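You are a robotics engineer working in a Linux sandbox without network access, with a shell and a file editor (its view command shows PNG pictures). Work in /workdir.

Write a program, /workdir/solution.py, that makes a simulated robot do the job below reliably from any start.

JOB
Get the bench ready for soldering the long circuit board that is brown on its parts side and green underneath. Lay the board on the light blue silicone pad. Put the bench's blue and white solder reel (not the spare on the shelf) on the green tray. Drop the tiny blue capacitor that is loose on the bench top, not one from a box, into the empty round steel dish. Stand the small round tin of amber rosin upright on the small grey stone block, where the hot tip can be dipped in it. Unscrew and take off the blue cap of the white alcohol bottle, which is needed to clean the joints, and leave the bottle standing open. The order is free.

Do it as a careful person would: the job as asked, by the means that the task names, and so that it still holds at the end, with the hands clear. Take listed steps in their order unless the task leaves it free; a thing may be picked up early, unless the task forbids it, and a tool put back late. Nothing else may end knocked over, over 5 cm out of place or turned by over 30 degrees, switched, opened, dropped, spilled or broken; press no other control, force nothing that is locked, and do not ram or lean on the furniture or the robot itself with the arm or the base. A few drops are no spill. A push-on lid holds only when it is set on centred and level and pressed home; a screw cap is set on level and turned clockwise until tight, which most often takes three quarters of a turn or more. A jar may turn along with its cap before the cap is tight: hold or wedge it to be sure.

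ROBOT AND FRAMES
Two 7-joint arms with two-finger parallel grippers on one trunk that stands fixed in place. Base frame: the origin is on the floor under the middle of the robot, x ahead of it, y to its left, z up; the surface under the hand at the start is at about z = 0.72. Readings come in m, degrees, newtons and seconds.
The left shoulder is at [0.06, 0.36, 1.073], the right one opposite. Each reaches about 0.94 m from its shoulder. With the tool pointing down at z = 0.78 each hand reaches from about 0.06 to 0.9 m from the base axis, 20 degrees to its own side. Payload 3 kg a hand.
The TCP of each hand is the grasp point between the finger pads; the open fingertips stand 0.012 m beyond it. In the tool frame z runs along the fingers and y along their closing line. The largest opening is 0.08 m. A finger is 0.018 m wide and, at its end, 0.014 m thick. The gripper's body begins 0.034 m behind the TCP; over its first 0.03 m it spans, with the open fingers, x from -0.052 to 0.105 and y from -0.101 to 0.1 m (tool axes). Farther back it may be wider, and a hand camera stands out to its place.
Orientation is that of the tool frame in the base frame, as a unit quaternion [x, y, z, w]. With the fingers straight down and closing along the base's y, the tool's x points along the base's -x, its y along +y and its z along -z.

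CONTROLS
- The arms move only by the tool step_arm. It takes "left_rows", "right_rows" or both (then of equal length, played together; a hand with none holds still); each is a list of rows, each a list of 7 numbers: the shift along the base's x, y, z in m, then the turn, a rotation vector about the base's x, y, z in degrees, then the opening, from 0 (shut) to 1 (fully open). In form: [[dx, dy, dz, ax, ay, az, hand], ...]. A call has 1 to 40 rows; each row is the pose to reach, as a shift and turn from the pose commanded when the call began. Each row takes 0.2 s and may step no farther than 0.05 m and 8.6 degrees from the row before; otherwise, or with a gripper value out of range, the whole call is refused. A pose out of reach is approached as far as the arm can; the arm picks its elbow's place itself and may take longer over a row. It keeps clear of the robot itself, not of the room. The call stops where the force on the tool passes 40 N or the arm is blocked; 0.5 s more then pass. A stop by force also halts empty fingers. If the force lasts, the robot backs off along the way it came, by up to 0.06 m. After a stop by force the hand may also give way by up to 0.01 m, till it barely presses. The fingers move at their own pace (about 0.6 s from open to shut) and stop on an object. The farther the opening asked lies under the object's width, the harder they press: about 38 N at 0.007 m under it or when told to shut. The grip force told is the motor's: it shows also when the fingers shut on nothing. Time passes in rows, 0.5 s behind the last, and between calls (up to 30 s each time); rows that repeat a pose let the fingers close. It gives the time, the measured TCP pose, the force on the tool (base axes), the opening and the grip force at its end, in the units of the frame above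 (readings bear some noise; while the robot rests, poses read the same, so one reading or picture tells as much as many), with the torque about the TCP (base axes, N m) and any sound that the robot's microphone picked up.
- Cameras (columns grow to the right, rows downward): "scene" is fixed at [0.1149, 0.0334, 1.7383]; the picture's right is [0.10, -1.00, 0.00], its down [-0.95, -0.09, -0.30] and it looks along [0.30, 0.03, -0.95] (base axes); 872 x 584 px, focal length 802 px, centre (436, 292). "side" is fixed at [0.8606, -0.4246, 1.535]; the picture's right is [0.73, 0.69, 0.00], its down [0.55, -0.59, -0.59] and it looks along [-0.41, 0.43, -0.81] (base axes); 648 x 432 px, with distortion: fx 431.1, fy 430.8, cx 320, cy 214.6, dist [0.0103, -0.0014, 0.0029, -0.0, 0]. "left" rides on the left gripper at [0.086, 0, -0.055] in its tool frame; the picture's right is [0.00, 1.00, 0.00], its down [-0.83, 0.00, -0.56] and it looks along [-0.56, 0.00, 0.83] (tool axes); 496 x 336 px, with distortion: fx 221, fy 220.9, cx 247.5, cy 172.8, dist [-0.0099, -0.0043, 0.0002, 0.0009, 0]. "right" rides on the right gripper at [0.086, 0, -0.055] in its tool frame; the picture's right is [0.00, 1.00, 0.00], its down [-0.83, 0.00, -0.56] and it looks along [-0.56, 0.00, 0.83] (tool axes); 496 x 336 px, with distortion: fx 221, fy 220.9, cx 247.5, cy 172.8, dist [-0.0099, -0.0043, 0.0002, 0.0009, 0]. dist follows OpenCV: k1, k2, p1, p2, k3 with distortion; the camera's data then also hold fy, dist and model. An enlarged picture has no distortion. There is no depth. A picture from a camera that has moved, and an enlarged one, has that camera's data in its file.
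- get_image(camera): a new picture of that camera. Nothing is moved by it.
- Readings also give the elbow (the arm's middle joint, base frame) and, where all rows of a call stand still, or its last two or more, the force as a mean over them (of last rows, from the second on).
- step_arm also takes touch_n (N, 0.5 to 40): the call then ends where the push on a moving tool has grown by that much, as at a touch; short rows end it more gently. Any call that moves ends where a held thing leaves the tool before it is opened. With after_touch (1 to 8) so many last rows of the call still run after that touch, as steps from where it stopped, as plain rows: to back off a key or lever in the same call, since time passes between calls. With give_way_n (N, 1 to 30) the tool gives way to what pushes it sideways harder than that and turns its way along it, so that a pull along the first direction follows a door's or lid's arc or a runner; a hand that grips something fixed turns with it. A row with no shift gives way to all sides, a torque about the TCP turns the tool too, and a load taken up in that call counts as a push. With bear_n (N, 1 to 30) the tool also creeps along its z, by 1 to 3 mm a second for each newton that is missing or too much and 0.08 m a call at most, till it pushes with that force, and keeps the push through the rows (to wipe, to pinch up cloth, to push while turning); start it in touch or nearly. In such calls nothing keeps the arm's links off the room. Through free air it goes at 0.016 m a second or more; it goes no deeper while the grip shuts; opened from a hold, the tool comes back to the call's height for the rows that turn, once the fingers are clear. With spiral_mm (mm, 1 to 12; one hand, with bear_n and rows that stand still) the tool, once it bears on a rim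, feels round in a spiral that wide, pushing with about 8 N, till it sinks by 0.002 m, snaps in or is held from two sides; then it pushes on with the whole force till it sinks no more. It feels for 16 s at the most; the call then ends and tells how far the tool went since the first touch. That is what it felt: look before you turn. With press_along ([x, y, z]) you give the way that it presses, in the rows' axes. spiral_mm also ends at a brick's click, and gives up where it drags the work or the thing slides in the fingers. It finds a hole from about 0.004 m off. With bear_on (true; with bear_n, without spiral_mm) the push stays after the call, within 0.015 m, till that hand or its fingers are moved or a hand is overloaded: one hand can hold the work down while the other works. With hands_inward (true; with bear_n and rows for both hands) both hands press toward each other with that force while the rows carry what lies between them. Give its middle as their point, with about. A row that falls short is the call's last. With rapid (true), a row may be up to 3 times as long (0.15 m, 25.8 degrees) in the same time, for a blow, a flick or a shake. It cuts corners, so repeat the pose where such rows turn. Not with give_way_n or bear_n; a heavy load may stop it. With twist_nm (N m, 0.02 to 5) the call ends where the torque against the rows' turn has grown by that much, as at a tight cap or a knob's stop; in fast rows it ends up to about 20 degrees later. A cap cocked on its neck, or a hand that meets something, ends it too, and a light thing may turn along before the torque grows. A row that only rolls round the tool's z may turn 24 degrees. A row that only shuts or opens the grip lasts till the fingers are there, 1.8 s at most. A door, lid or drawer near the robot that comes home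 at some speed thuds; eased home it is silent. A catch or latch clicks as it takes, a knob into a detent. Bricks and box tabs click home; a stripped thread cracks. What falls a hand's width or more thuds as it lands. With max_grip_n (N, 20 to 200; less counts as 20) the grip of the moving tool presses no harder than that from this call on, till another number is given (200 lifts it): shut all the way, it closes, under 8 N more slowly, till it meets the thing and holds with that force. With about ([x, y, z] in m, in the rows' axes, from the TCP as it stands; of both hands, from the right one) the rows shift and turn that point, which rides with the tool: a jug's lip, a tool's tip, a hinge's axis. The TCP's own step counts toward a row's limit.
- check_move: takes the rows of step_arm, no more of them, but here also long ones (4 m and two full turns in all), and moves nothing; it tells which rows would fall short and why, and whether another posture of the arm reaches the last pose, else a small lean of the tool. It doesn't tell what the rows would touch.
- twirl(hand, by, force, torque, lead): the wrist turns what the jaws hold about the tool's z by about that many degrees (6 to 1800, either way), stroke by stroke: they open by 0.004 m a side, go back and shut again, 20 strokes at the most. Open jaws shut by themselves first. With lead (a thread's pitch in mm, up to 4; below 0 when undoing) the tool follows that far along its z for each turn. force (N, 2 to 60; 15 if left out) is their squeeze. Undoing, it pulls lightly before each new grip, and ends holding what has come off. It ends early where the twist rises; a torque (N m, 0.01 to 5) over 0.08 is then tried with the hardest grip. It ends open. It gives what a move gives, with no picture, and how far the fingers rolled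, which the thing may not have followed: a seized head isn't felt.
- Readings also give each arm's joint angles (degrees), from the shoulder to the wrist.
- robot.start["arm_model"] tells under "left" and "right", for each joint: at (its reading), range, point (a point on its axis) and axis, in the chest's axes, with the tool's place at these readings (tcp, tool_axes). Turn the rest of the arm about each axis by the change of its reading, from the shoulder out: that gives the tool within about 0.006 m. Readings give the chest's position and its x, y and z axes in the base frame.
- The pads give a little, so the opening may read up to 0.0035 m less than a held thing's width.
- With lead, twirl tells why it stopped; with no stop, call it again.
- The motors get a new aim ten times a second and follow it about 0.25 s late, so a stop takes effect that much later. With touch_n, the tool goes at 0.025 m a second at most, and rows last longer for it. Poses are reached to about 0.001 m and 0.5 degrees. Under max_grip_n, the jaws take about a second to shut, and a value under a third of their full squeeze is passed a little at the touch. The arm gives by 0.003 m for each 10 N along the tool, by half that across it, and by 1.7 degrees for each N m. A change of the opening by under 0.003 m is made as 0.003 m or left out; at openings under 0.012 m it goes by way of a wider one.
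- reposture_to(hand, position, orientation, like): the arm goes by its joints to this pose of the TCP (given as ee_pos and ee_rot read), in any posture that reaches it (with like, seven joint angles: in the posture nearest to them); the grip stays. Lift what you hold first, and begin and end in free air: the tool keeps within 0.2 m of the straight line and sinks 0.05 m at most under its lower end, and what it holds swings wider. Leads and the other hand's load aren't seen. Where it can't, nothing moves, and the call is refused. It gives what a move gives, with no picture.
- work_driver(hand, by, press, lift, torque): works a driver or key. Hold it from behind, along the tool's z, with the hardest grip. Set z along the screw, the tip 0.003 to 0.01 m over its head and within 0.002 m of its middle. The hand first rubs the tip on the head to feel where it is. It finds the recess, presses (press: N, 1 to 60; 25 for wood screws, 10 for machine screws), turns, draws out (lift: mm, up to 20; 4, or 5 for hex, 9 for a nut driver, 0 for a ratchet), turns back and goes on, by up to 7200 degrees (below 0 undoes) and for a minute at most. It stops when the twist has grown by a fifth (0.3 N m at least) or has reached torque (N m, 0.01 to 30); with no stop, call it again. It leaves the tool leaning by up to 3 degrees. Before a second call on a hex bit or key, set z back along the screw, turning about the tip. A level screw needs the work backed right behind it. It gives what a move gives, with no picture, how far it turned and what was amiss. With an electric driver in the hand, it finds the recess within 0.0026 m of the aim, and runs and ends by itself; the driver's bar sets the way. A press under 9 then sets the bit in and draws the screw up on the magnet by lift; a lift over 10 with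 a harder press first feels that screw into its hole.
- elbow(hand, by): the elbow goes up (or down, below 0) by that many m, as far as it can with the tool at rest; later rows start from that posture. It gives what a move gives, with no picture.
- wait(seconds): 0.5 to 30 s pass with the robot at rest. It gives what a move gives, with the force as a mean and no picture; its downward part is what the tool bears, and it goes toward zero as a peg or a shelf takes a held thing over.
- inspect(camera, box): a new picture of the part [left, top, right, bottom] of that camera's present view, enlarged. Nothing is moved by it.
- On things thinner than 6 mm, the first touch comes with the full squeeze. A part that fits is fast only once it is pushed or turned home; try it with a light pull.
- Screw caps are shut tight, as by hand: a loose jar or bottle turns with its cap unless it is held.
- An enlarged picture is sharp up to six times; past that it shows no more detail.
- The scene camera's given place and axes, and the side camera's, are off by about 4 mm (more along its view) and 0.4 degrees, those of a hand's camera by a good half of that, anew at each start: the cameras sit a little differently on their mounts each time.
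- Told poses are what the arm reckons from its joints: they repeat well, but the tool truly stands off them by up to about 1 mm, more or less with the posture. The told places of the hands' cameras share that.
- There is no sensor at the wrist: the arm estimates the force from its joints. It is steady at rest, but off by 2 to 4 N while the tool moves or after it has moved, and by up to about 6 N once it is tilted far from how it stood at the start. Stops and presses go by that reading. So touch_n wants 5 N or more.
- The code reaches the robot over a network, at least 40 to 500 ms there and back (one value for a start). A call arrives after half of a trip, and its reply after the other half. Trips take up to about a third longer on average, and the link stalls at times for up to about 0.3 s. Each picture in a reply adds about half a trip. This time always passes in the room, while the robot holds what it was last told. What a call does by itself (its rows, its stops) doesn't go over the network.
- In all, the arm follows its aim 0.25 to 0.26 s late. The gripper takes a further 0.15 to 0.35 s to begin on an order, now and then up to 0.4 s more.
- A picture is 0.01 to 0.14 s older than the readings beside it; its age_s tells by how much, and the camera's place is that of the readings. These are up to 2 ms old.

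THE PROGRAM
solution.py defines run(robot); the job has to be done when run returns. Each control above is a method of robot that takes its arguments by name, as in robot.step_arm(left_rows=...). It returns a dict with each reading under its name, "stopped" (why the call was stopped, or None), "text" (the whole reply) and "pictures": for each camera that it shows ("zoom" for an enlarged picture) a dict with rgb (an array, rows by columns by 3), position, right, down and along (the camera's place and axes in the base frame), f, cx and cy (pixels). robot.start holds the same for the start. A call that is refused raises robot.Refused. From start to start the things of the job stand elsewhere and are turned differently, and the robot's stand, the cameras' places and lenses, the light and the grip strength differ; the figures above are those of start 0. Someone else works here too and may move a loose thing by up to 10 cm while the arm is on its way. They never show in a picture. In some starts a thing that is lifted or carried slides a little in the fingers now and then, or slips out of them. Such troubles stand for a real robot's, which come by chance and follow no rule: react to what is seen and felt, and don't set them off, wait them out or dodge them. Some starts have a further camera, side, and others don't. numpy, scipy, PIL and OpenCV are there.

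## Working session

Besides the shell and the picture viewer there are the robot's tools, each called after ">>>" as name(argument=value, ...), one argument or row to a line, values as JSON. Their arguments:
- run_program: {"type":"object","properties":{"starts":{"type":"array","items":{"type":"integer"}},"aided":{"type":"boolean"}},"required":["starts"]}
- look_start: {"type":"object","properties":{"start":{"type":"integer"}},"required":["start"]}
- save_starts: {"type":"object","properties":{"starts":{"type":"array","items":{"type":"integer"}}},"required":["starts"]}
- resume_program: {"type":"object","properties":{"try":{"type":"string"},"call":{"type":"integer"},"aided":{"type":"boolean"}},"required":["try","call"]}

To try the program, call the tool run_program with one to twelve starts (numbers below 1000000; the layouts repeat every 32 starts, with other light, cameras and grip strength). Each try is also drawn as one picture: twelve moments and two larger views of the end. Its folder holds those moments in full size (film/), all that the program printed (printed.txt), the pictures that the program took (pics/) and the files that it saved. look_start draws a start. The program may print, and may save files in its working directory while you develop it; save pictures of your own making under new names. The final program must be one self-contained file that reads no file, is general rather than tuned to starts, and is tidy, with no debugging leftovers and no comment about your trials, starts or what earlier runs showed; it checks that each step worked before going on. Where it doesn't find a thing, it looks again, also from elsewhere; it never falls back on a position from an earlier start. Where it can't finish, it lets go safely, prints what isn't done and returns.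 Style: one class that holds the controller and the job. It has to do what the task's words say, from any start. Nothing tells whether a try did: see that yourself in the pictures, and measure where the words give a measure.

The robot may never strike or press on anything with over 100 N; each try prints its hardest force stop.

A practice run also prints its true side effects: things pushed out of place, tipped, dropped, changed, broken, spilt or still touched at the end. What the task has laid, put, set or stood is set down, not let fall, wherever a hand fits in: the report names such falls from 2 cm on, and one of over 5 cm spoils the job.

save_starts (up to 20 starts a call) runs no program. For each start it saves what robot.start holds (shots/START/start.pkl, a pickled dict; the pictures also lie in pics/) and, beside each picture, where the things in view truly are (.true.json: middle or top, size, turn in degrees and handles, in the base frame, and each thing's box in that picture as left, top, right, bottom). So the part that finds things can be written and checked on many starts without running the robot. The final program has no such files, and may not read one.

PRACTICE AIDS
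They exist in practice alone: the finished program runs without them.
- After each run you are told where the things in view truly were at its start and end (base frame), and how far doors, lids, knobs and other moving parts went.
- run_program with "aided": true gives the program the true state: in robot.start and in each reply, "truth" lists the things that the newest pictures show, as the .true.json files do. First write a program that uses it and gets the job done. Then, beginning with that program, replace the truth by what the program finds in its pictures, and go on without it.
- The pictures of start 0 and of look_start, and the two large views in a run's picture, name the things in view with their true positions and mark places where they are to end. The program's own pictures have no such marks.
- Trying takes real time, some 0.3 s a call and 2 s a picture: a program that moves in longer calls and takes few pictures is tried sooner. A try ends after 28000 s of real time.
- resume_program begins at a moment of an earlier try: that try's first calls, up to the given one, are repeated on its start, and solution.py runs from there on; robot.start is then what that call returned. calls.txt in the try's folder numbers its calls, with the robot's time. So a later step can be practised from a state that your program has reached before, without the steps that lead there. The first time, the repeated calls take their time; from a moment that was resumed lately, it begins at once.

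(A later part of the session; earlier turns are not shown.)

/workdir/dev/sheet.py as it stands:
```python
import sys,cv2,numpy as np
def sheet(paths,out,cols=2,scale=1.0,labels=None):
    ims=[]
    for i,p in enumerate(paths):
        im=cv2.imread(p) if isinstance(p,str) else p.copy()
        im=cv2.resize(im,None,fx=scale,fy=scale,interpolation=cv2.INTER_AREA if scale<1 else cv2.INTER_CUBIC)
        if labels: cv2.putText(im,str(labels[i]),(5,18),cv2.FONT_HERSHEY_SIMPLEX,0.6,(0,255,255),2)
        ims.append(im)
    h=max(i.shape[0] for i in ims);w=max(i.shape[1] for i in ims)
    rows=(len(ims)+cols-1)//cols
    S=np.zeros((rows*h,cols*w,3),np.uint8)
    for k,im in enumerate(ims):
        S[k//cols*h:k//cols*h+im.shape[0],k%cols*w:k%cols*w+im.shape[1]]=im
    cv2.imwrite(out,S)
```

View /workdir/runs/023_start231/film.png

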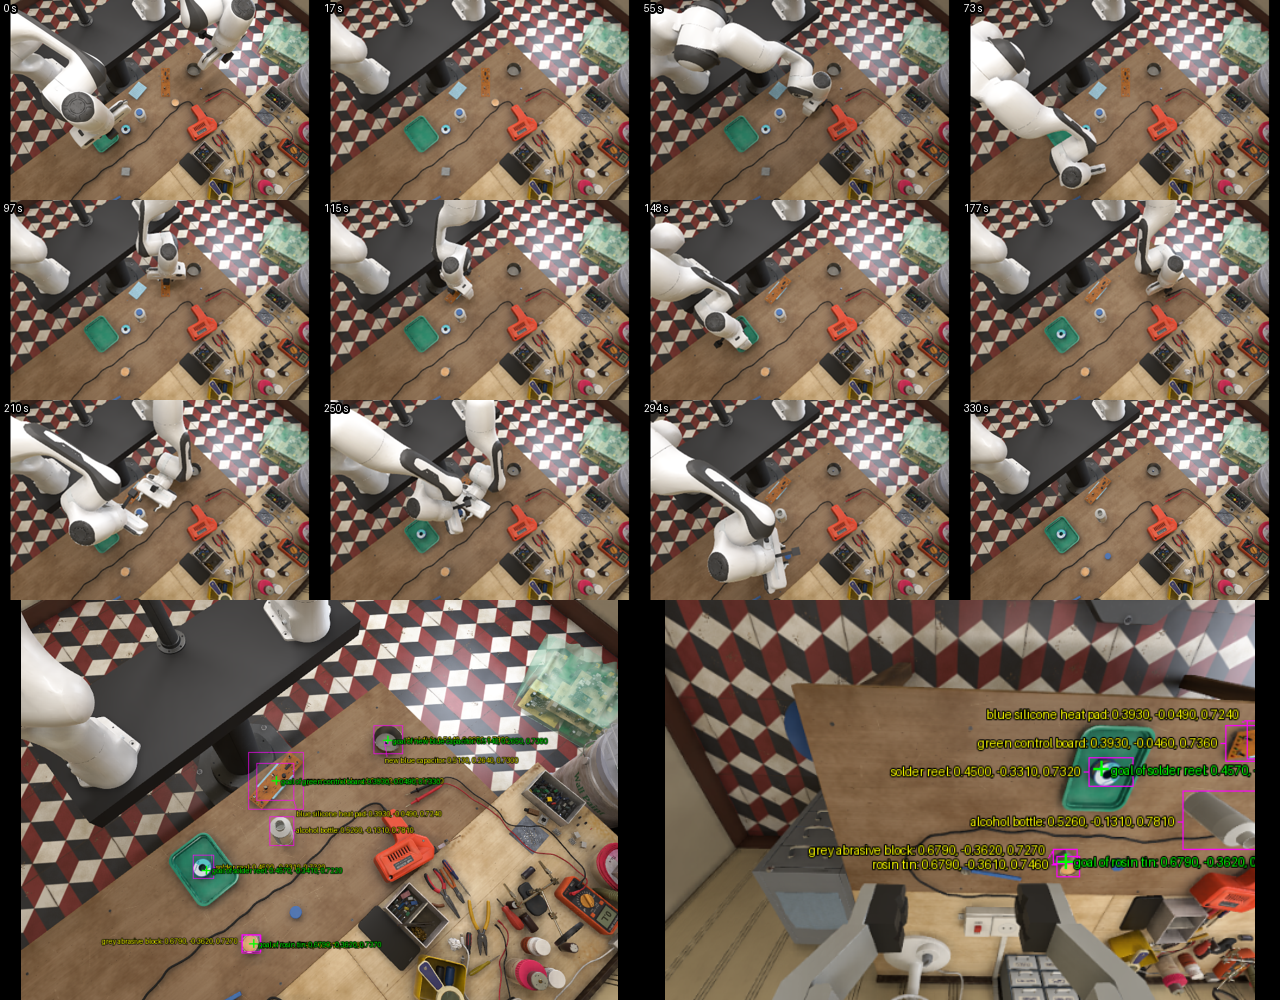

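```bash
cd /workdir; cat > dev/ends.py <<'E'
import sys,glob,cv2
sys.path.insert(0,'/workdir/dev')
from sheet import sheet
runs=sorted(glob.glob('/workdir/runs/%s_start*'%sys.argv[1]))
ims=[]
for r in runs:
    im=cv2.imread(sorted(glob.glob(r+'/film/*.png'))[-1]);h,w=im.shape[:2]
    im=im[int(.15*h):int(.95*h),int(.15*w):int(.85*w)]
    ims.append(cv2.resize(im,(500,380),interpolation=cv2.INTER_CUBIC))
sheet(ims,'/workdir/view/ends_%s.png'%sys.argv[1],cols=4,labels=[r.split('start')[1] for r in runs])
E
python dev/ends.py 023; grep -n -i "limit\|stop" runs/023_start231/calls.txt runs/023_start233/calls.txt | cut -c1-250 | head; head -5 runs/023_start231/calls.txt
```

```text
1 2.1 s reposture_to
2 5.2 s reposture_to
3 5.3 s inspect
4 5.4 s inspect
5 8.4 s reposture_to
```

View /workdir/view/ends_023.png

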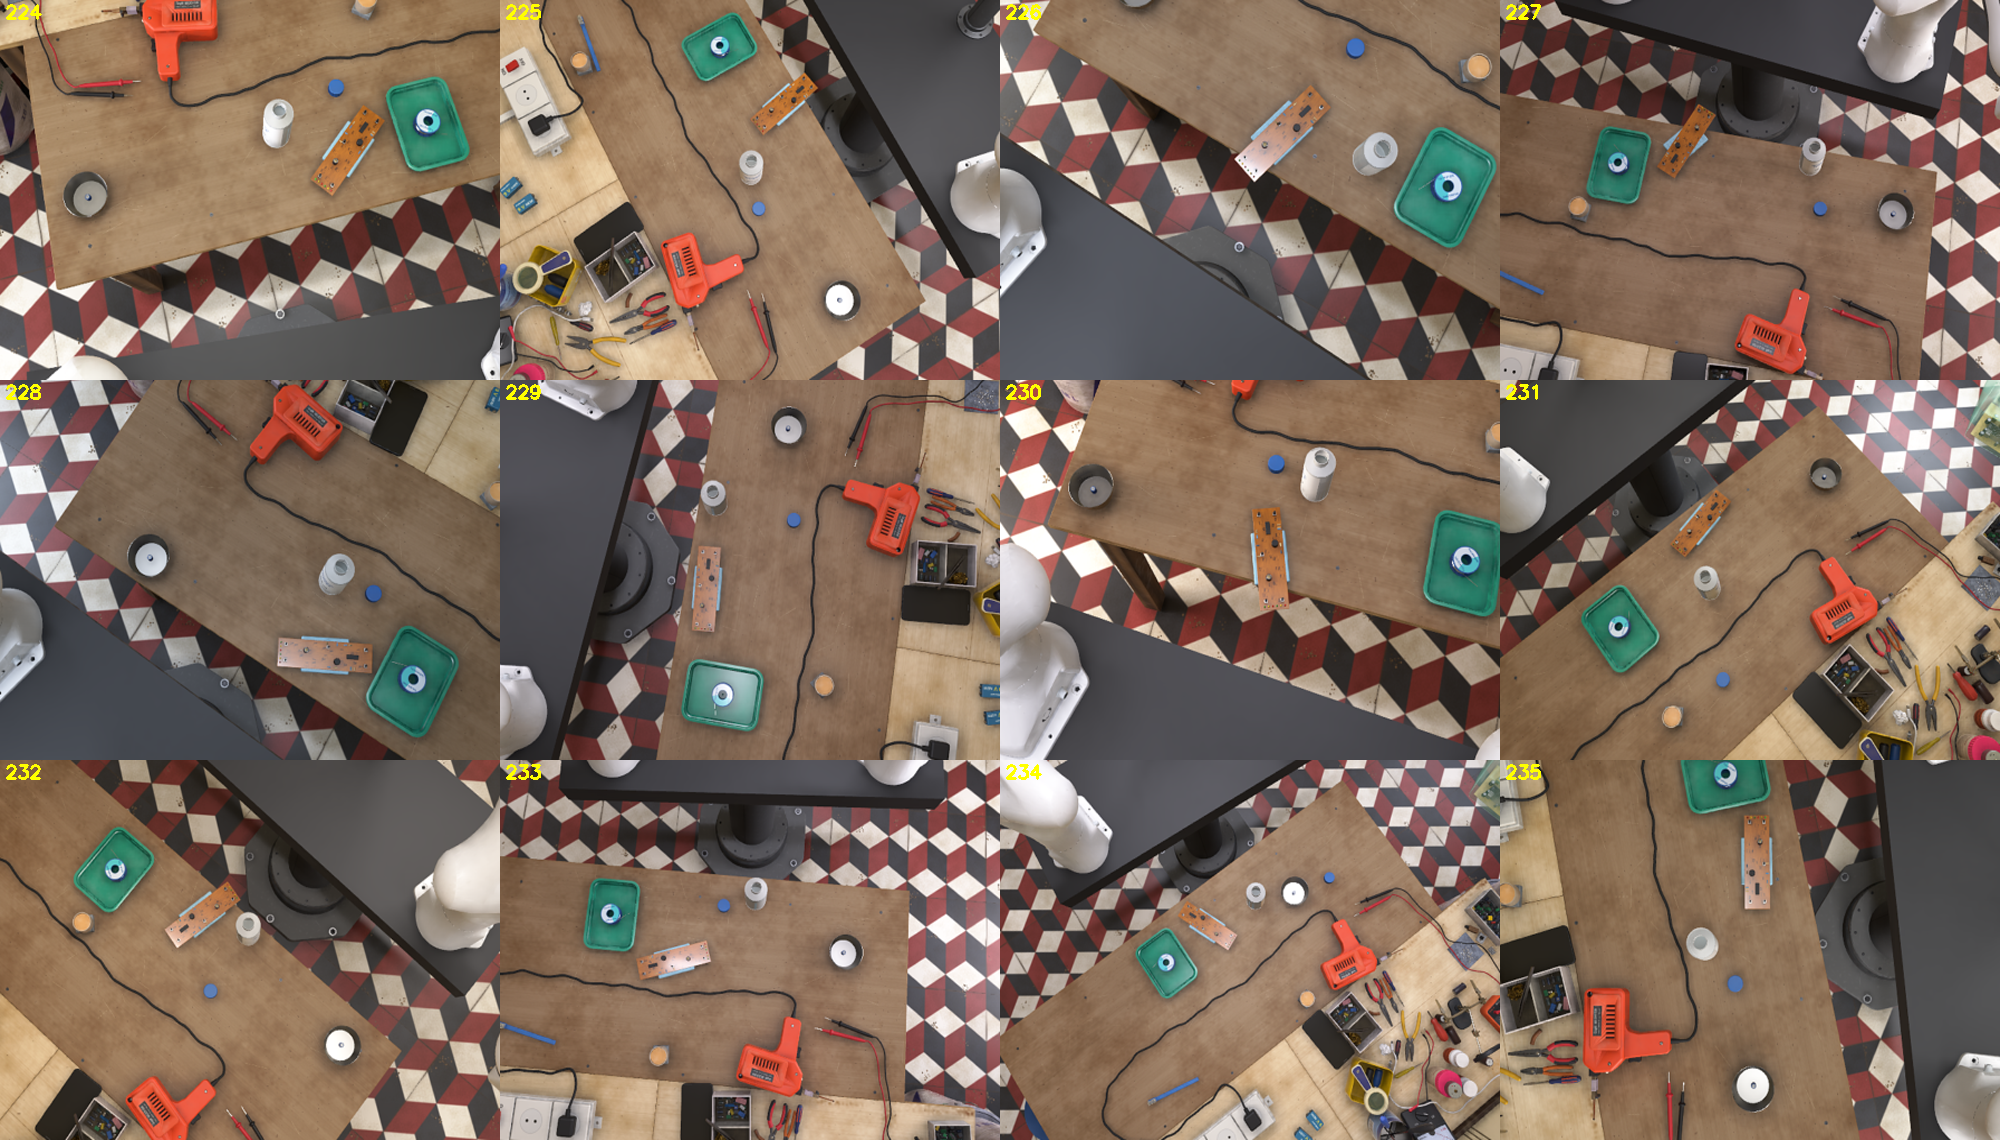

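>>> run_program(
  starts=[236,237,238,239,240,241,242,243,244,245],
)

```text
start 236: the program ran to its end; ended at 400 s after 209 calls; force stops 0; side effects: none; picture: runs/024_start236/film.png
truly, at the start (base frame, m): green control board middle [0.42, 0.075, 0.728], turned -95.0 degrees; blue silicone heat pad middle [0.471, -0.189, 0.724], turned 14.0 degrees; solder reel middle [0.503, 0.005, 0.73], turned 103.0 degrees; green tray top [0.362, -0.341, 0.722], turned -5.0 degrees; new blue capacitor middle [0.354, 0.154, 0.726], turned 31.0 degrees; steel dish middle [0.413, 0.28, 0.736], turned -177.0 degrees; rosin tin middle [0.609, -0.185, 0.732], turned -9.0 degrees; grey abrasive block middle [0.687, -0.252, 0.727], turned -141.0 degrees; alcohol bottle middle [0.315, 0.096, 0.781], turned 129.0 degrees; alcohol bottle cap middle [0.315, 0.096, 0.838], turned 129.0 degrees; black test probe middle [0.623, 0.233, 0.725], turned -111.0 degrees; red test probe middle [0.639, 0.211, 0.725], turned -104.0 degrees; gun trigger middle [0.675, 0.108, 0.746], slid to -0.0 (shut 0.0, open 0.005); green tray middle [0.362, -0.341, 0.727], turned -5.0 degrees; bulged capacitor middle [0.411, 0.04, 0.728], turned -95.0 degrees; soldering gun cord middle [0.587, -0.4, 0.725]
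truly, at the end (base frame, m): green control board middle [0.471, -0.188, 0.736], turned -92.0 degrees; blue silicone heat pad middle [0.471, -0.189, 0.724], turned 14.0 degrees; solder reel middle [0.369, -0.333, 0.732], turned 49.0 degrees; green tray top [0.362, -0.341, 0.722], turned -5.0 degrees; new blue capacitor middle [0.414, 0.278, 0.73], turned 63.0 degrees; steel dish middle [0.413, 0.28, 0.736], turned -177.0 degrees; rosin tin middle [0.685, -0.251, 0.746], turned -25.0 degrees; grey abrasive block middle [0.687, -0.252, 0.727], turned -141.0 degrees; alcohol bottle middle [0.314, 0.098, 0.781], turned 128.0 degrees
truly, parts that move: gun trigger slides from 0 (shut) to 5 (open) mm: -0 at the start, -0 to -0 on the way, -0 at the end; right crocodile clip turns from 0 (shut) to 24 (open) degrees: -0 at the start, -0 to -0 on the way, -0 at the end; left crocodile clip turns from 0 (shut) to 24 (open) degrees: -0 at the start, -0 to -0 on the way, -0 at the end; right clip arm turns from 0 (shut) to 60 (open) degrees: -0 at the start, -0 to -0 on the way, -0 at the end; left clip arm turns from 0 (shut) to 60 (open) degrees: -0 at the start, -0 to -0 on the way, -0 at the end; tweezers leg turns from 0 (shut) to 3 (open) degrees: -0 at the start, -0 to -0 on the way, -0 at the end
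The bench is ready.

start 237: the program ran to its end; ended at 476 s after 237 calls; force stops 0; side effects: none; picture: runs/024_start237/film.png
truly, at the start (base frame, m): green control board middle [0.513, 0.065, 0.728], turned -48.0 degrees; blue silicone heat pad middle [0.393, -0.147, 0.724], turned 134.0 degrees; solder reel middle [0.515, -0.179, 0.73], turned 29.0 degrees; green tray top [0.426, -0.332, 0.722], turned -6.0 degrees; new blue capacitor middle [0.399, 0.073, 0.726], turned 177.0 degrees; steel dish middle [0.438, 0.333, 0.736], turned -151.0 degrees; rosin tin middle [0.808, -0.203, 0.732], turned 128.0 degrees; grey abrasive block middle [0.697, -0.112, 0.727], turned -34.0 degrees; alcohol bottle middle [0.544, -0.096, 0.781], turned 3.0 degrees; alcohol bottle cap middle [0.544, -0.096, 0.838], turned 3.0 degrees; gun trigger middle [0.747, 0.112, 0.746], slid to -0.0 (shut 0.0, open 0.005); red test probe middle [0.713, 0.215, 0.725], turned -105.0 degrees; black test probe middle [0.698, 0.237, 0.725], turned -112.0 degrees; soldering gun middle [0.756, 0.1, 0.746], turned 72.0 degrees; bulged capacitor middle [0.533, 0.035, 0.728], turned -48.0 degrees; green tray middle [0.426, -0.332, 0.727], turned -6.0 degrees
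truly, at the end (base frame, m): green control board middle [0.392, -0.146, 0.736], turned -135.0 degrees; blue silicone heat pad middle [0.393, -0.147, 0.724], turned 134.0 degrees; solder reel middle [0.432, -0.32, 0.732], turned 64.0 degrees; green tray top [0.426, -0.332, 0.722], turned -6.0 degrees; new blue capacitor middle [0.438, 0.334, 0.73], turned -154.0 degrees; steel dish middle [0.438, 0.333, 0.736], turned -151.0 degrees; rosin tin middle [0.695, -0.111, 0.746], turned 158.0 degrees; grey abrasive block middle [0.697, -0.111, 0.727], turned -34.0 degrees; alcohol bottle middle [0.543, -0.096, 0.781], turned 1.0 degrees
truly, parts that move: gun trigger slides from 0 (shut) to 5 (open) mm: -0 at the start, -0 to -0 on the way, -0 at the end; tweezers leg turns from 0 (shut) to 3 (open) degrees: -0 at the start, -0 to -0 on the way, -0 at the end
The bench is ready.

start 238: the program ran to its end; ended at 470 s after 279 calls; force stops 2, the hardest at 60 N; side effects: none; picture: runs/024_start238/film.png
truly, at the start (base frame, m): green control board middle [0.355, 0.331, 0.728], turned 96.0 degrees; blue silicone heat pad middle [0.459, -0.055, 0.724], turned -72.0 degrees; solder reel middle [0.479, 0.054, 0.73], turned 66.0 degrees; green tray top [0.467, -0.299, 0.722], turned 4.0 degrees; new blue capacitor middle [0.452, 0.362, 0.726], turned -58.0 degrees; steel dish middle [0.508, 0.2, 0.736], turned -178.0 degrees; rosin tin middle [0.66, -0.161, 0.732], turned 7.0 degrees; grey abrasive block middle [0.757, -0.231, 0.727], turned -74.0 degrees; alcohol bottle middle [0.375, 0.025, 0.781], turned -169.0 degrees; soldering gun cord middle [0.698, -0.321, 0.725]; gun trigger middle [0.703, 0.195, 0.746], slid to -0.0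 (shut 0.0, open 0.005); red test probe middle [0.652, 0.29, 0.725], turned -95.0 degrees; green tray middle [0.467, -0.299, 0.727], turned 4.0 degrees; black test probe middle [0.632, 0.309, 0.725], turned -102.0 degrees; soldering gun middle [0.715, 0.184, 0.746], turned 83.0 degrees; soldering gun plug middle [0.928, -0.296, 0.757], turned -86.0 degrees
truly, at the end (base frame, m): green control board middle [0.461, -0.054, 0.736], turned 18.0 degrees; blue silicone heat pad middle [0.459, -0.055, 0.724], turned -73.0 degrees; solder reel middle [0.47, -0.287, 0.732], turned 76.0 degrees; green tray top [0.467, -0.299, 0.722], turned 4.0 degrees; new blue capacitor middle [0.508, 0.2, 0.73], turned -105.0 degrees; steel dish middle [0.508, 0.2, 0.736], turned -178.0 degrees; rosin tin middle [0.757, -0.23, 0.746], turned -8.0 degrees; grey abrasive block middle [0.757, -0.231, 0.727], turned -74.0 degrees; alcohol bottle middle [0.375, 0.026, 0.781], turned -170.0 degrees
truly, parts that move: gun trigger slides from 0 (shut) to 5 (open) mm: -0 at the start, -0 to -0 on the way, -0 at the end; right crocodile clip turns from 0 (shut) to 24 (open) degrees: -0 at the start, -0 to -0 on the way, -0 at the end; right clip arm turns from 0 (shut) to 60 (open) degrees: -0 at the start, -0 to -0 on the way, -0 at the end; long-nose pliers handle turns from 0 (shut) to 38 (open) degrees: -0 at the start, -0 to -0 on the way, -0 at the end; red socket switch turns from -12 (shut) to 12 (open) degrees: 12 at the start, 12 to 12 on the way, 12 at the end
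The bench is ready.

start 239: the program ran to its end; ended at 354 s after 200 calls; force stops 0; side effects: none; picture: runs/024_start239/film.png
truly, at the start (base frame, m): green control board middle [0.517, 0.182, 0.728], turned -51.0 degrees; blue silicone heat pad middle [0.503, -0.08, 0.724], turned 11.0 degrees; solder reel middle [0.622, -0.089, 0.73], turned 28.0 degrees; green tray top [0.555, -0.295, 0.722], turned 3.0 degrees; new blue capacitor middle [0.59, 0.411, 0.726], turned -148.0 degrees; steel dish middle [0.462, 0.366, 0.736], turned 160.0 degrees; rosin tin middle [0.905, -0.122, 0.732], turned -95.0 degrees; grey abrasive block middle [0.687, -0.348, 0.727], turned -100.0 degrees; alcohol bottle middle [0.641, -0.176, 0.781], turned -178.0 degrees; alcohol bottle cap middle [0.641, -0.176, 0.838], turned -178.0 degrees; green tray middle [0.555, -0.295, 0.727], turned 3.0 degrees; bulged capacitor middle [0.535, 0.15, 0.728], turned -51.0 degrees; soldering gun cord middle [0.785, -0.321, 0.725]; black test probe middle [0.73, 0.311, 0.725], turned -103.0 degrees; red test probe middle [0.749, 0.291, 0.725], turned -96.0 degrees; gun trigger middle [0.799, 0.195, 0.746], slid to -0.0 (shut 0.0, open 0.005)
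truly, at the end (base frame, m): green control board middle [0.502, -0.079, 0.736], turned -78.0 degrees; blue silicone heat pad middle [0.503, -0.08, 0.724], turned 11.0 degrees; solder reel middle [0.562, -0.284, 0.732], turned 42.0 degrees; green tray top [0.555, -0.295, 0.722], turned 3.0 degrees; new blue capacitor middle [0.461, 0.365, 0.73], turned -142.0 degrees; steel dish middle [0.462, 0.366, 0.736], turned 160.0 degrees; rosin tin middle [0.688, -0.346, 0.746], turned -80.0 degrees; grey abrasive block middle [0.687, -0.348, 0.727], turned -100.0 degrees; alcohol bottle middle [0.641, -0.176, 0.781], turned -177.0 degrees
truly, parts that move: gun trigger slides from 0 (shut) to 5 (open) mm: -0 at the start, -0 to -0 on the way, -0 at the end; tweezers leg turns from 0 (shut) to 3 (open) degrees: -0 at the start, -0 to -0 on the way, -0 at the end; red socket switch turns from -12 (shut) to 12 (open) degrees: 12 at the start, 12 to 12 on the way, 12 at the end
The bench is ready.

start 240: the program ran to its end; ended at 534 s after 280 calls; force stops 0; side effects: none; picture: runs/024_start240/film.png
truly, at the start (base frame, m): green control board middle [0.489, 0.052, 0.728], turned 58.0 degrees; blue silicone heat pad middle [0.337, 0.077, 0.724], turned -96.0 degrees; solder reel middle [0.491, -0.115, 0.73], turned 149.0 degrees; green tray top [0.412, -0.313, 0.722], turned -1.0 degrees; new blue capacitor middle [0.539, 0.198, 0.726], turned -103.0 degrees; steel dish middle [0.39, 0.278, 0.736], turned -58.0 degrees; rosin tin middle [0.641, -0.135, 0.732], turned -99.0 degrees; grey abrasive block middle [0.523, -0.425, 0.727], turned -168.0 degrees; alcohol bottle middle [0.35, -0.043, 0.781], turned -74.0 degrees; soldering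 gun cord middle [0.64, -0.355, 0.725]; cleaning brush middle [0.694, -0.491, 0.727], turned -103.0 degrees; gun trigger middle [0.689, 0.159, 0.746], slid to -0.0 (shut 0.0, open 0.005); green tray middle [0.412, -0.313, 0.727], turned -1.0 degrees; bulged capacitor middle [0.514, 0.079, 0.728], turned 58.0 degrees; soldering gun middle [0.7, 0.147, 0.746], turned 78.0 degrees; alcohol bottle cap middle [0.35, -0.043, 0.838], turned -74.0 degrees
truly, at the end (base frame, m): green control board middle [0.34, 0.076, 0.736], turned 160.0 degrees; blue silicone heat pad middle [0.337, 0.077, 0.724], turned -96.0 degrees; solder reel middle [0.405, -0.303, 0.732], turned 136.0 degrees; green tray top [0.412, -0.313, 0.722], turned -1.0 degrees; new blue capacitor middle [0.39, 0.277, 0.73], turned -76.0 degrees; steel dish middle [0.39, 0.279, 0.736], turned -58.0 degrees; rosin tin middle [0.523, -0.426, 0.746], turned -78.0 degrees; grey abrasive block middle [0.523, -0.425, 0.727], turned -168.0 degrees; alcohol bottle middle [0.344, -0.038, 0.781], turned -77.0 degrees
truly, parts that move: gun trigger slides from 0 (shut) to 5 (open) mm: -0 at the start, -0 to -0 on the way, -0 at the end; right crocodile clip turns from 0 (shut) to 24 (open) degrees: -0 at the start, -0 to -0 on the way, -0 at the end; right clip arm turns from 0 (shut) to 60 (open) degrees: -0 at the start, -0 to -0 on the way, -0 at the end; left crocodile clip turns from 0 (shut) to 24 (open) degrees: -0 at the start, -0 to -0 on the way, -0 at the end; tweezers leg turns from 0 (shut) to 3 (open) degrees: -0 at the start, -0 to -0 on the way, -0 at the end; red socket switch turns from -12 (shut) to 12 (open) degrees: 12 at the start, 12 to 12 on the way, 12 at the end; long-nose pliers handle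 turns from 0 (shut) to 38 (open) degrees: -0 at the start, -0 to -0 on the way, -0 at the end
The bench is ready.

start 241: the program ran to its end; ended at 361 s after 196 calls; force stops 0; side effects: none; picture: runs/024_start241/film.png
truly, at the start (base frame, m): green control board middle [0.336, 0.195, 0.728], turned 88.0 degrees; blue silicone heat pad middle [0.395, -0.047, 0.724], turned -96.0 degrees; solder reel middle [0.425, -0.15, 0.73], turned 62.0 degrees; green tray top [0.48, -0.284, 0.722], turned 6.0 degrees; steel dish middle [0.529, 0.181, 0.736], turned -173.0 degrees; rosin tin middle [0.83, -0.084, 0.732], turned 7.0 degrees; grey abrasive block middle [0.921, -0.191, 0.727], turned 52.0 degrees; alcohol bottle middle [0.555, -0.033, 0.781], turned 167.0 degrees; alcohol bottle cap middle [0.555, -0.033, 0.838], turned 167.0 degrees; gun trigger middle [0.698, 0.218, 0.746], slid to -0.0 (shut 0.0, open 0.005); soldering gun middle [0.71, 0.208, 0.746], turned 85.0 degrees; green tray middle [0.48, -0.284, 0.727], turned 6.0 degrees; red test probe middle [0.643, 0.312, 0.725], turned -93.0 degrees; black test probe middle [0.623, 0.33, 0.725], turned -100.0 degrees; soldering gun cord middle [0.711, -0.298, 0.725]; blue screwdriver middle [0.864, 0.246, 0.726], turned 0.0 degrees
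truly, at the end (base frame, m): green control board middle [0.394, -0.045, 0.736], turned -5.0 degrees; blue silicone heat pad middle [0.395, -0.047, 0.724], turned -96.0 degrees; solder reel middle [0.487, -0.274, 0.732], turned 57.0 degrees; green tray top [0.48, -0.284, 0.722], turned 6.0 degrees; steel dish middle [0.53, 0.181, 0.736], turned -173.0 degrees; rosin tin middle [0.92, -0.188, 0.746], turned -23.0 degrees; grey abrasive block middle [0.921, -0.191, 0.727], turned 52.0 degrees; alcohol bottle middle [0.554, -0.032, 0.781], turned 168.0 degrees
truly, parts that move: gun trigger slides from 0 (shut) to 5 (open) mm: -0 at the start, -0 to -0 on the way, -0 at the end; long-nose pliers handle turns from 0 (shut) to 38 (open) degrees: -0 at the start, -0 to -0 on the way, -0 at the end; right crocodile clip turns from 0 (shut) to 24 (open) degrees: -0 at the start, -0 to -0 on the way, -0 at the end; right clip arm turns from 0 (shut) to 60 (open) degrees: -0 at the start, -0 to -0 on the way, -0 at the end; tweezers leg turns from 0 (shut) to 3 (open) degrees: -0 at the start, -0 to -0 on the way, -0 at the end; red socket switch turns from -12 (shut) to 12 (open) degrees: 12 at the start, 12 to 12 on the way, 12 at the end
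The bench is ready.

start 242: the program ran to its end; ended at 397 s after 196 calls; force stops 1, the hardest at 40 N; side effects: none; picture: runs/024_start242/film.png
truly, at the start (base frame, m): green control board middle [0.376, 0.091, 0.728], turned -87.0 degrees; blue silicone heat pad middle [0.423, -0.138, 0.724], turned 23.0 degrees; solder reel middle [0.54, -0.107, 0.73], turned -64.0 degrees; green tray top [0.466, -0.271, 0.722], turned 2.0 degrees; new blue capacitor middle [0.521, 0.164, 0.726], turned -108.0 degrees; steel dish middle [0.365, 0.258, 0.736], turned 17.0 degrees; rosin tin middle [0.738, -0.247, 0.732], turned -133.0 degrees; grey abrasive block middle [0.766, -0.169, 0.727], turned 162.0 degrees; alcohol bottle middle [0.539, -0.011, 0.781], turned 135.0 degrees; alcohol bottle cap middle [0.539, -0.011, 0.838], turned 135.0 degrees; bulged capacitor middle [0.371, 0.055, 0.728], turned -87.0 degrees; gun trigger middle [0.719, 0.215, 0.746], slid to -0.0 (shut 0.0, open 0.005); soldering gun middle [0.73, 0.204, 0.746], turned 81.0 degrees; red test probe middle [0.67, 0.312, 0.725], turned -97.0 degrees; black test probe middle [0.651, 0.331, 0.725], turned -104.0 degrees; green tray middle [0.466, -0.271, 0.727], turned 2.0 degrees
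truly, at the end (base frame, m): green control board middle [0.423, -0.137, 0.736], turned -21.0 degrees; blue silicone heat pad middle [0.423, -0.137, 0.724], turned 23.0 degrees; solder reel middle [0.467, -0.283, 0.732], turned -87.0 degrees; green tray top [0.466, -0.271, 0.722], turned 2.0 degrees; new blue capacitor middle [0.365, 0.259, 0.73], turned -94.0 degrees; steel dish middle [0.365, 0.258, 0.736], turned 17.0 degrees; rosin tin middle [0.765, -0.167, 0.746], turned -133.0 degrees; grey abrasive block middle [0.766, -0.169, 0.727], turned 162.0 degrees; alcohol bottle middle [0.539, -0.012, 0.781], turned 141.0 degrees
truly, parts that move: gun trigger slides from 0 (shut) to 5 (open) mm: -0 at the start, -0 to -0 on the way, -0 at the end; right crocodile clip turns from 0 (shut) to 24 (open) degrees: -0 at the start, -0 to -0 on the way, -0 at the end; right clip arm turns from 0 (shut) to 60 (open) degrees: -0 at the start, -0 to -0 on the way, -0 at the end; red socket switch turns from -12 (shut) to 12 (open) degrees: 12 at the start, 12 to 12 on the way, 12 at the end; tweezers leg turns from 0 (shut) to 3 (open) degrees: -0 at the start, -0 to -0 on the way, -0 at the end
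The bench is ready.

start 243: the program ran to its end; ended at 427 s after 231 calls; force stops 0; side effects: none; picture: runs/024_start243/film.png
truly, at the start (base frame, m): green control board middle [0.502, 0.237, 0.728], turned -180.0 degrees; blue silicone heat pad middle [0.444, -0.014, 0.724], turned -64.0 degrees; solder reel middle [0.468, -0.139, 0.73], turned 145.0 degrees; green tray top [0.507, -0.256, 0.722], turned 6.0 degrees; new blue capacitor middle [0.36, 0.224, 0.726], turned -137.0 degrees; steel dish middle [0.511, 0.367, 0.736], turned 147.0 degrees; rosin tin middle [0.573, -0.104, 0.732], turned -161.0 degrees; grey abrasive block middle [0.714, -0.282, 0.727], turned 97.0 degrees; alcohol bottle middle [0.396, 0.095, 0.781], turned -25.0 degrees; green tray middle [0.507, -0.256, 0.727], turned 6.0 degrees; soldering gun cord middle [0.739, -0.27, 0.725]; alcohol bottle cap middle [0.396, 0.095, 0.838], turned -25.0 degrees; bulged capacitor middle [0.466, 0.243, 0.728], turned -180.0 degrees; black test probe middle [0.652, 0.358, 0.725], turned -100.0 degrees; red test probe middle [0.672, 0.34, 0.725], turned -93.0 degrees; gun trigger middle [0.727, 0.246, 0.746], slid to -0.0 (shut 0.0, open 0.005)
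truly, at the end (base frame, m): green control board middle [0.444, -0.014, 0.736], turned 161.0 degrees; blue silicone heat pad middle [0.444, -0.014, 0.724], turned -64.0 degrees; solder reel middle [0.497, -0.249, 0.732], turned 148.0 degrees; green tray top [0.507, -0.256, 0.722], turned 6.0 degrees; new blue capacitor middle [0.511, 0.366, 0.73], turned -104.0 degrees; steel dish middle [0.511, 0.367, 0.736], turned 147.0 degrees; rosin tin middle [0.712, -0.281, 0.746], turned 169.0 degrees; grey abrasive block middle [0.714, -0.282, 0.727], turned 97.0 degrees; alcohol bottle middle [0.395, 0.096, 0.781], turned -26.0 degrees
truly, parts that move: gun trigger slides from 0 (shut) to 5 (open) mm: -0 at the start, -0 to -0 on the way, -0 at the end; tweezers leg turns from 0 (shut) to 3 (open) degrees: -0 at the start, -0 to -0 on the way, -0 at the end; right crocodile clip turns from 0 (shut) to 24 (open) degrees: -0 at the start, -0 to -0 on the way, -0 at the end; red socket switch turns from -12 (shut) to 12 (open) degrees: 12 at the start, 12 to 12 on the way, 12 at the end
The bench is ready.

start 244: the program ran to its end; ended at 367 s after 202 calls; force stops 0; side effects: none; picture: runs/024_start244/film.png
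truly, at the start (base frame, m): green control board middle [0.536, 0.135, 0.728], turned 24.0 degrees; blue silicone heat pad middle [0.563, -0.121, 0.724], turned -125.0 degrees; solder reel middle [0.681, -0.132, 0.73], turned -90.0 degrees; green tray top [0.643, -0.285, 0.722], turned 7.0 degrees; new blue capacitor middle [0.612, 0.242, 0.726], turned -11.0 degrees; steel dish middle [0.688, 0.282, 0.736], turned 106.0 degrees; rosin tin middle [0.833, 0.029, 0.732], turned -45.0 degrees; grey abrasive block middle [0.77, -0.343, 0.727], turned -3.0 degrees; alcohol bottle middle [0.571, 0.028, 0.781], turned -14.0 degrees; alcohol bottle cap middle [0.571, 0.028, 0.838], turned -14.0 degrees; green tray middle [0.643, -0.285, 0.727], turned 7.0 degrees; bulged capacitor middle [0.571, 0.144, 0.728], turned 24.0 degrees; black test probe middle [0.778, 0.33, 0.725], turned -99.0 degrees; red test probe middle [0.799, 0.312, 0.725], turned -92.0 degrees; gun trigger middle [0.855, 0.219, 0.746], slid to -0.0 (shut 0.0, open 0.005); soldering gun cord middle [0.874, -0.297, 0.725]
truly, at the end (base frame, m): green control board middle [0.56, -0.118, 0.736], turned -36.0 degrees; blue silicone heat pad middle [0.563, -0.121, 0.724], turned -125.0 degrees; solder reel middle [0.639, -0.296, 0.732], turned -109.0 degrees; green tray top [0.643, -0.285, 0.722], turned 7.0 degrees; new blue capacitor middle [0.687, 0.281, 0.73], turned -12.0 degrees; steel dish middle [0.688, 0.282, 0.736], turned 106.0 degrees; rosin tin middle [0.771, -0.341, 0.746], turned -74.0 degrees; grey abrasive block middle [0.771, -0.343, 0.727], turned -3.0 degrees; alcohol bottle middle [0.57, 0.028, 0.781], turned -13.0 degrees
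truly, parts that move: gun trigger slides from 0 (shut) to 5 (open) mm: -0 at the start, -0 to -0 on the way, -0 at the end; red socket switch turns from -12 (shut) to 12 (open) degrees: 12 at the start, 12 to 12 on the way, 12 at the end
The bench is ready.

start 245: the program ran to its end; ended at 358 s after 197 calls; force stops 0; side effects: none; picture: runs/024_start245/film.png
truly, at the start (base frame, m): green control board middle [0.378, 0.169, 0.728], turned 81.0 degrees; blue silicone heat pad middle [0.416, -0.037, 0.724], turned 159.0 degrees; solder reel middle [0.522, -0.162, 0.73], turned 101.0 degrees; green tray top [0.433, -0.333, 0.722], turned -1.0 degrees; new blue capacitor middle [0.455, 0.285, 0.726], turned -135.0 degrees; steel dish middle [0.566, 0.343, 0.736], turned -95.0 degrees; rosin tin middle [0.665, -0.349, 0.732], turned 54.0 degrees; grey abrasive block middle [0.559, -0.34, 0.727], turned -134.0 degrees; alcohol bottle middle [0.36, -0.22, 0.781], turned 48.0 degrees; soldering gun cord middle [0.661, -0.374, 0.725]; alcohol bottle cap middle [0.36, -0.22, 0.838], turned 48.0 degrees; green tray middle [0.433, -0.333, 0.727], turned -1.0 degrees; cleaning brush middle [0.715, -0.509, 0.727], turned -103.0 degrees; bulged capacitor middle [0.389, 0.204, 0.728], turned 81.0 degrees; soldering gun plug middle [0.892, -0.368, 0.757], turned -91.0 degrees; red socket switch middle [0.891, -0.533, 0.756], turned to 12.0 degrees (shut -12.0, open 12.0)
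truly, at the end (base frame, m): green control board middle [0.415, -0.037, 0.736], turned 99.0 degrees; blue silicone heat pad middle [0.416, -0.037, 0.724], turned 159.0 degrees; solder reel middle [0.433, -0.322, 0.732], turned 93.0 degrees; green tray top [0.433, -0.333, 0.722], turned -1.0 degrees; new blue capacitor middle [0.566, 0.343, 0.73], turned -119.0 degrees; steel dish middle [0.566, 0.343, 0.736], turned -95.0 degrees; rosin tin middle [0.559, -0.34, 0.746], turned 54.0 degrees; grey abrasive block middle [0.559, -0.34, 0.727], turned -134.0 degrees; alcohol bottle middle [0.363, -0.221, 0.781], turned 57.0 degrees
truly, parts that move: red socket switch turns from -12 (shut) to 12 (open) degrees: 12 at the start, 12 to 12 on the way, 12 at the end; gun trigger slides from 0 (shut) to 5 (open) mm: -0 at the start, -0 to -0 on the way, -0 at the end; right crocodile clip turns from 0 (shut) to 24 (open) degrees: -0 at the start, -0 to -0 on the way, -0 at the end; right clip arm turns from 0 (shut) to 60 (open) degrees: -0 at the start, -0 to -0 on the way, -0 at the end
The bench is ready.
```

```bash
cd /workdir; python dev/ends.py 024; cat dev/use; cat dev/aided.py; sed -n 1,80p dev/spy.py
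```

```text
#!/bin/sh
printf "import sys; sys.path.insert(0,'/workdir/dev')\nfrom $1 import run as _run\ndef run(robot):\n    _run(robot)\n" > /workdir/solution.py
"""practice wrapper round the finished job: only logs"""
from job import *
from spy import *
def show(p): return p and '%s %s t%d a%.2f %d>%d m%.1f'%(p.name[:4],p.arm[0],getattr(p,'tilt',0),getattr(p,'along',0),p.pick,getattr(p,'place',0),p.mark)
class Logged(BenchJob):
    def say(s,*a):
        s.robot.log('##',*a);print(s.robot.n,*a)
    def err(s,n,t):
        T=s.robot.T.get(NAMES[n])
        if not t: return 'none'
        if not T: return '%.2f@%.3f,%.3f'%(getattr(t,'fit',0),*t.xy)
        xy=np.array(T['centre'][:2])-(0.0125*direction(T['yaw']) if n=='reel' else 0)
        return '%.2f/%.1f'%(getattr(t,'fit',0),1000*np.linalg.norm(t.xy-xy))
    def survey(s):
        s.robot.tag='survey%d'%s.surveys;super().survey()
        s.robot.log('## SURVEY',*['%s%s %s'%(n[:4],'^'*bool(t.foot),s.err(n,t)) for n,t in s.things.items()])
        low=['%s %.2f'%(n,t.fit) for n,t in s.things.items() if getattr(t,'fit',1)<0.36];miss=[n for n in SHAPES if n not in s.things]
        print(s.robot.n,'survey',*low,*(['MISSING']+miss if miss else []))
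    def find(s,*a,**k):
        s.lastfind=super().find(*a,**k)
        if s.robot.tag=='watch' and s.lastfind: s.seen.append('%s:%s:%s'%(a[0],a[1][0].camera,s.err(a[0],s.lastfind)))
        return s.lastfind
    def way_to(s,end):
        t=time.time();w=super().way_to(end);h=s.load_points(s.load.name,w,s.load.along)[:,0,2].max()-BENCH
        (s.say if h>0.07 and s.load.name!='cap' else s.robot.log)('WAY len %.2f of %.2f, high %.3f, %d rows, %.1fs'%(np.linalg.norm(np.diff(w[:,:2],axis=0),axis=1).sum(),np.linalg.norm(w[0,:2]-w[-1,:2]),h,len(thinned(w)),time.time()-t));return w
    def confirm(s,arm,n,*a,**k):
        s.robot.tag='sight '+n;old=s.things[n];ok=super().confirm(arm,n,*a,**k);f=s.lastfind
        (s.robot.log if ok and f and f.fit>0.2 else s.say)('## CONFIRM',n,ok,s.err(n,f),'moved %.1f'%(1000*np.linalg.norm(f.xy-old.xy)) if f else '');return ok
    def undisturbed(s):
        s.robot.tag='watch';n=s.robot.n;s.seen=[];ok=super().undisturbed();(s.robot.log if ok else s.say)('WATCH',ok,*s.seen);return ok
    def swing(s,arm,pose,joints=None):
        if joints is None: joints=s.postures(arm,pose[None])[0][0]
        ok=super().swing(arm,pose,joints);d=np.degrees(np.abs(s.joints(arm)-joints).max())
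        if not ok or d>25: (s.robot.log if ok else s.say)('SWING',ok,np.degrees(joints).round(),round(d))
        return ok
    def sweep(s,arm,joints):
        ok=super().sweep(arm,joints);s.say('sweep',arm,ok);return ok
    def carry(s,p):
        s.robot.log('## PLAN',show(p));ok=super().carry(p)
        if not ok: s.say('FAILED',show(p))
        return ok
    def open_bottle(s,p):
        s.robot.log('## PLAN',show(p));ok=super().open_bottle(p)
        if not ok: s.say('FAILED',show(p))
        return ok
def run(robot):
    t=time.time();j=Logged(Spy(robot));j.run();T=j.robot.T.get(NAMES['cap']);print('cap',T and (T['centre'],T['tilt']),'real %.0f'%(time.time()-t))
"""practice wrapper: logs calls and true movements"""
import numpy as np,time,pickle,cv2
NAMES={'board':'green control board','pad':'blue silicone heat pad','reel':'solder reel','tray':'green tray','capacitor':'new blue capacitor','dish':'steel dish','tin':'rosin tin','block':'grey abrasive block','bottle':'alcohol bottle','cap':'alcohol bottle cap'}
class Spy:
    def __init__(s,robot):
        s.r=robot;s.start=dict(robot.start)
        if 'scene' not in s.start.get('pictures',{}) or 'left' not in s.start['pictures']: s.start['pictures']={c:robot.get_image(camera=c)['pictures'][c] for c in('scene','left','right')}
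        s.Refused=robot.Refused;s.T={};s.n=0;s.f=open('log.txt','w');s.last=robot.start;s.note(robot.start);s.t0=time.time();s.tag='';s.k=0
    def log(s,*a): print(*a,file=s.f,flush=True)
    def note(s,r):
        for t in r.get('truth',None) or []:
            if 'centre' in t and 'yaw' in t:
                o=s.T.get(t['name']);s.T[t['name']]=t
                if o and t['name'] not in('bulged capacitor','small capacitor','film capacitor') and (np.abs(np.subtract(o['centre'],t['centre'])).max()>0.0015 or abs(o['yaw']-t['yaw'])>3 or abs(o['tilt']-t['tilt'])>2):
                    s.log('      *',t['name'],t['centre'],t['yaw'],t['tilt'])
    def __getattr__(s,name):
        def call(**k):
            s.n+=1
            try: r=getattr(s.r,name)(**k)
            except s.Refused as e:
                s.log(s.n,name,'REFUSED',str(e)[:200]);raise
            if 'clock' in r:
                s.last=r
                h=k.get('hand') or('left' if 'left_rows' in k else 'right')
                ex=[l[:170] for l in r['text'].split('\n') if not l.startswith(('clock','left_','right_','chest')) and 'joints allow' not in l]
                ex=[('TOUCH '+l[11:17] if 'as much as was asked' in l else l) for l in ex]
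                s.log(s.n,'%.0f'%r['clock'],name[:4],h[0],len(k.get(h+'_rows',[])),r[h+'_ee_pos'],'F',r[h+'_contact_force'],'w',r[h+'_gripper_width'],'%.0f'%r[h+'_finger_force'],'q',' '.join('%.0f'%a for a in r[h+'_joint angles']),*ex)
            else: s.log(s.n,name,k.get('camera',''),s.tag,r['text'][:10] if name=='inspect' else r['text'][:200])
            s.note(r)
            for c,p in r['pictures'].items():
                p=dict(p);p['rgb']=cv2.imencode('.png',p['rgb'])[1]
                pickle.dump(dict(pic=p,cam=k.get('camera'),tag=s.tag,n=s.n,T={a:s.T.get(b) for a,b in NAMES.items()},reading={a:b for a,b in s.last.items() if a.startswith(('left_','right_'))}),open('pics.pkl','ab'))
            return r
        return call
```

View /workdir/view/ends_024.png

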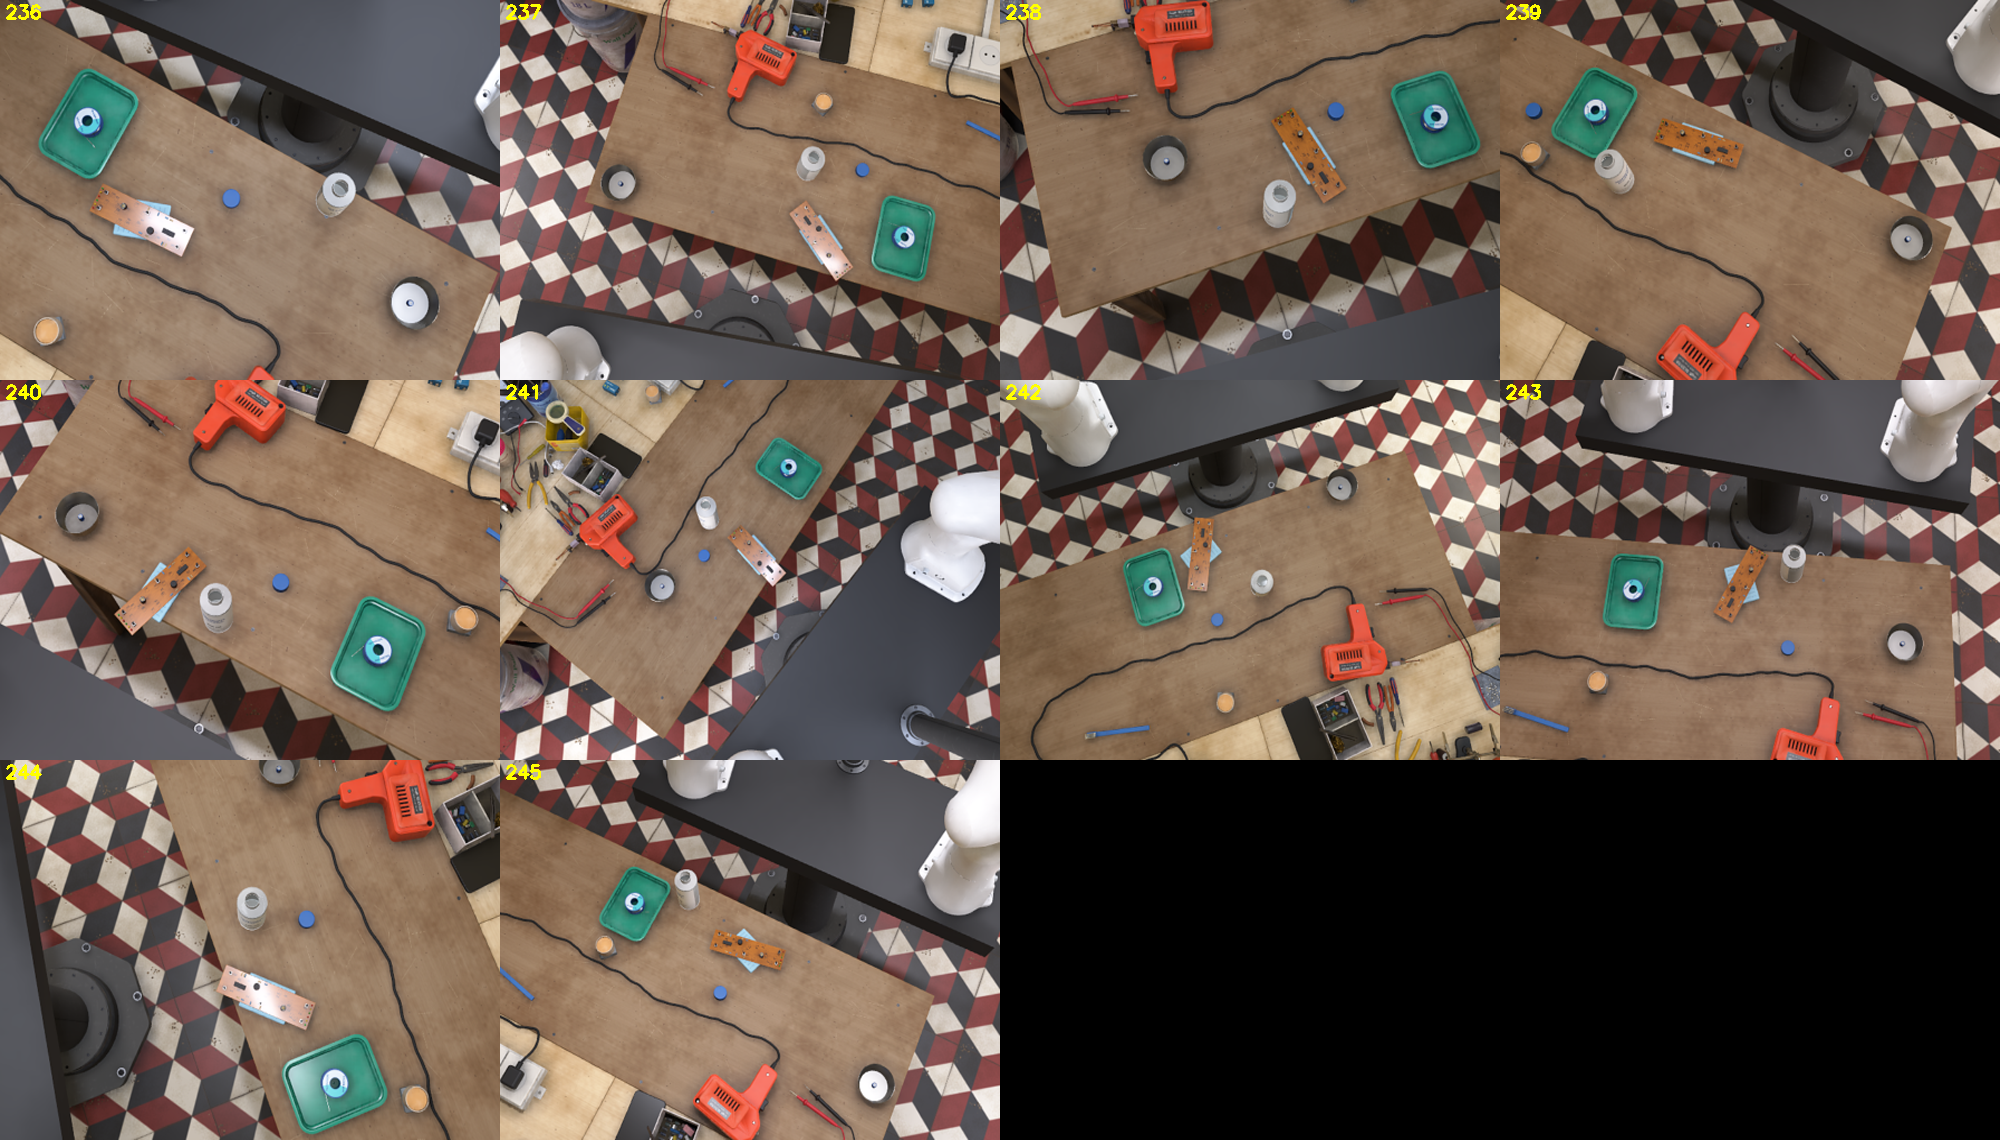

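```bash
cd /workdir; dev/use aided; cat solution.py
```

```text
import sys; sys.path.insert(0,'/workdir/dev')
from aided import run as _run
def run(robot):
    _run(robot)
```

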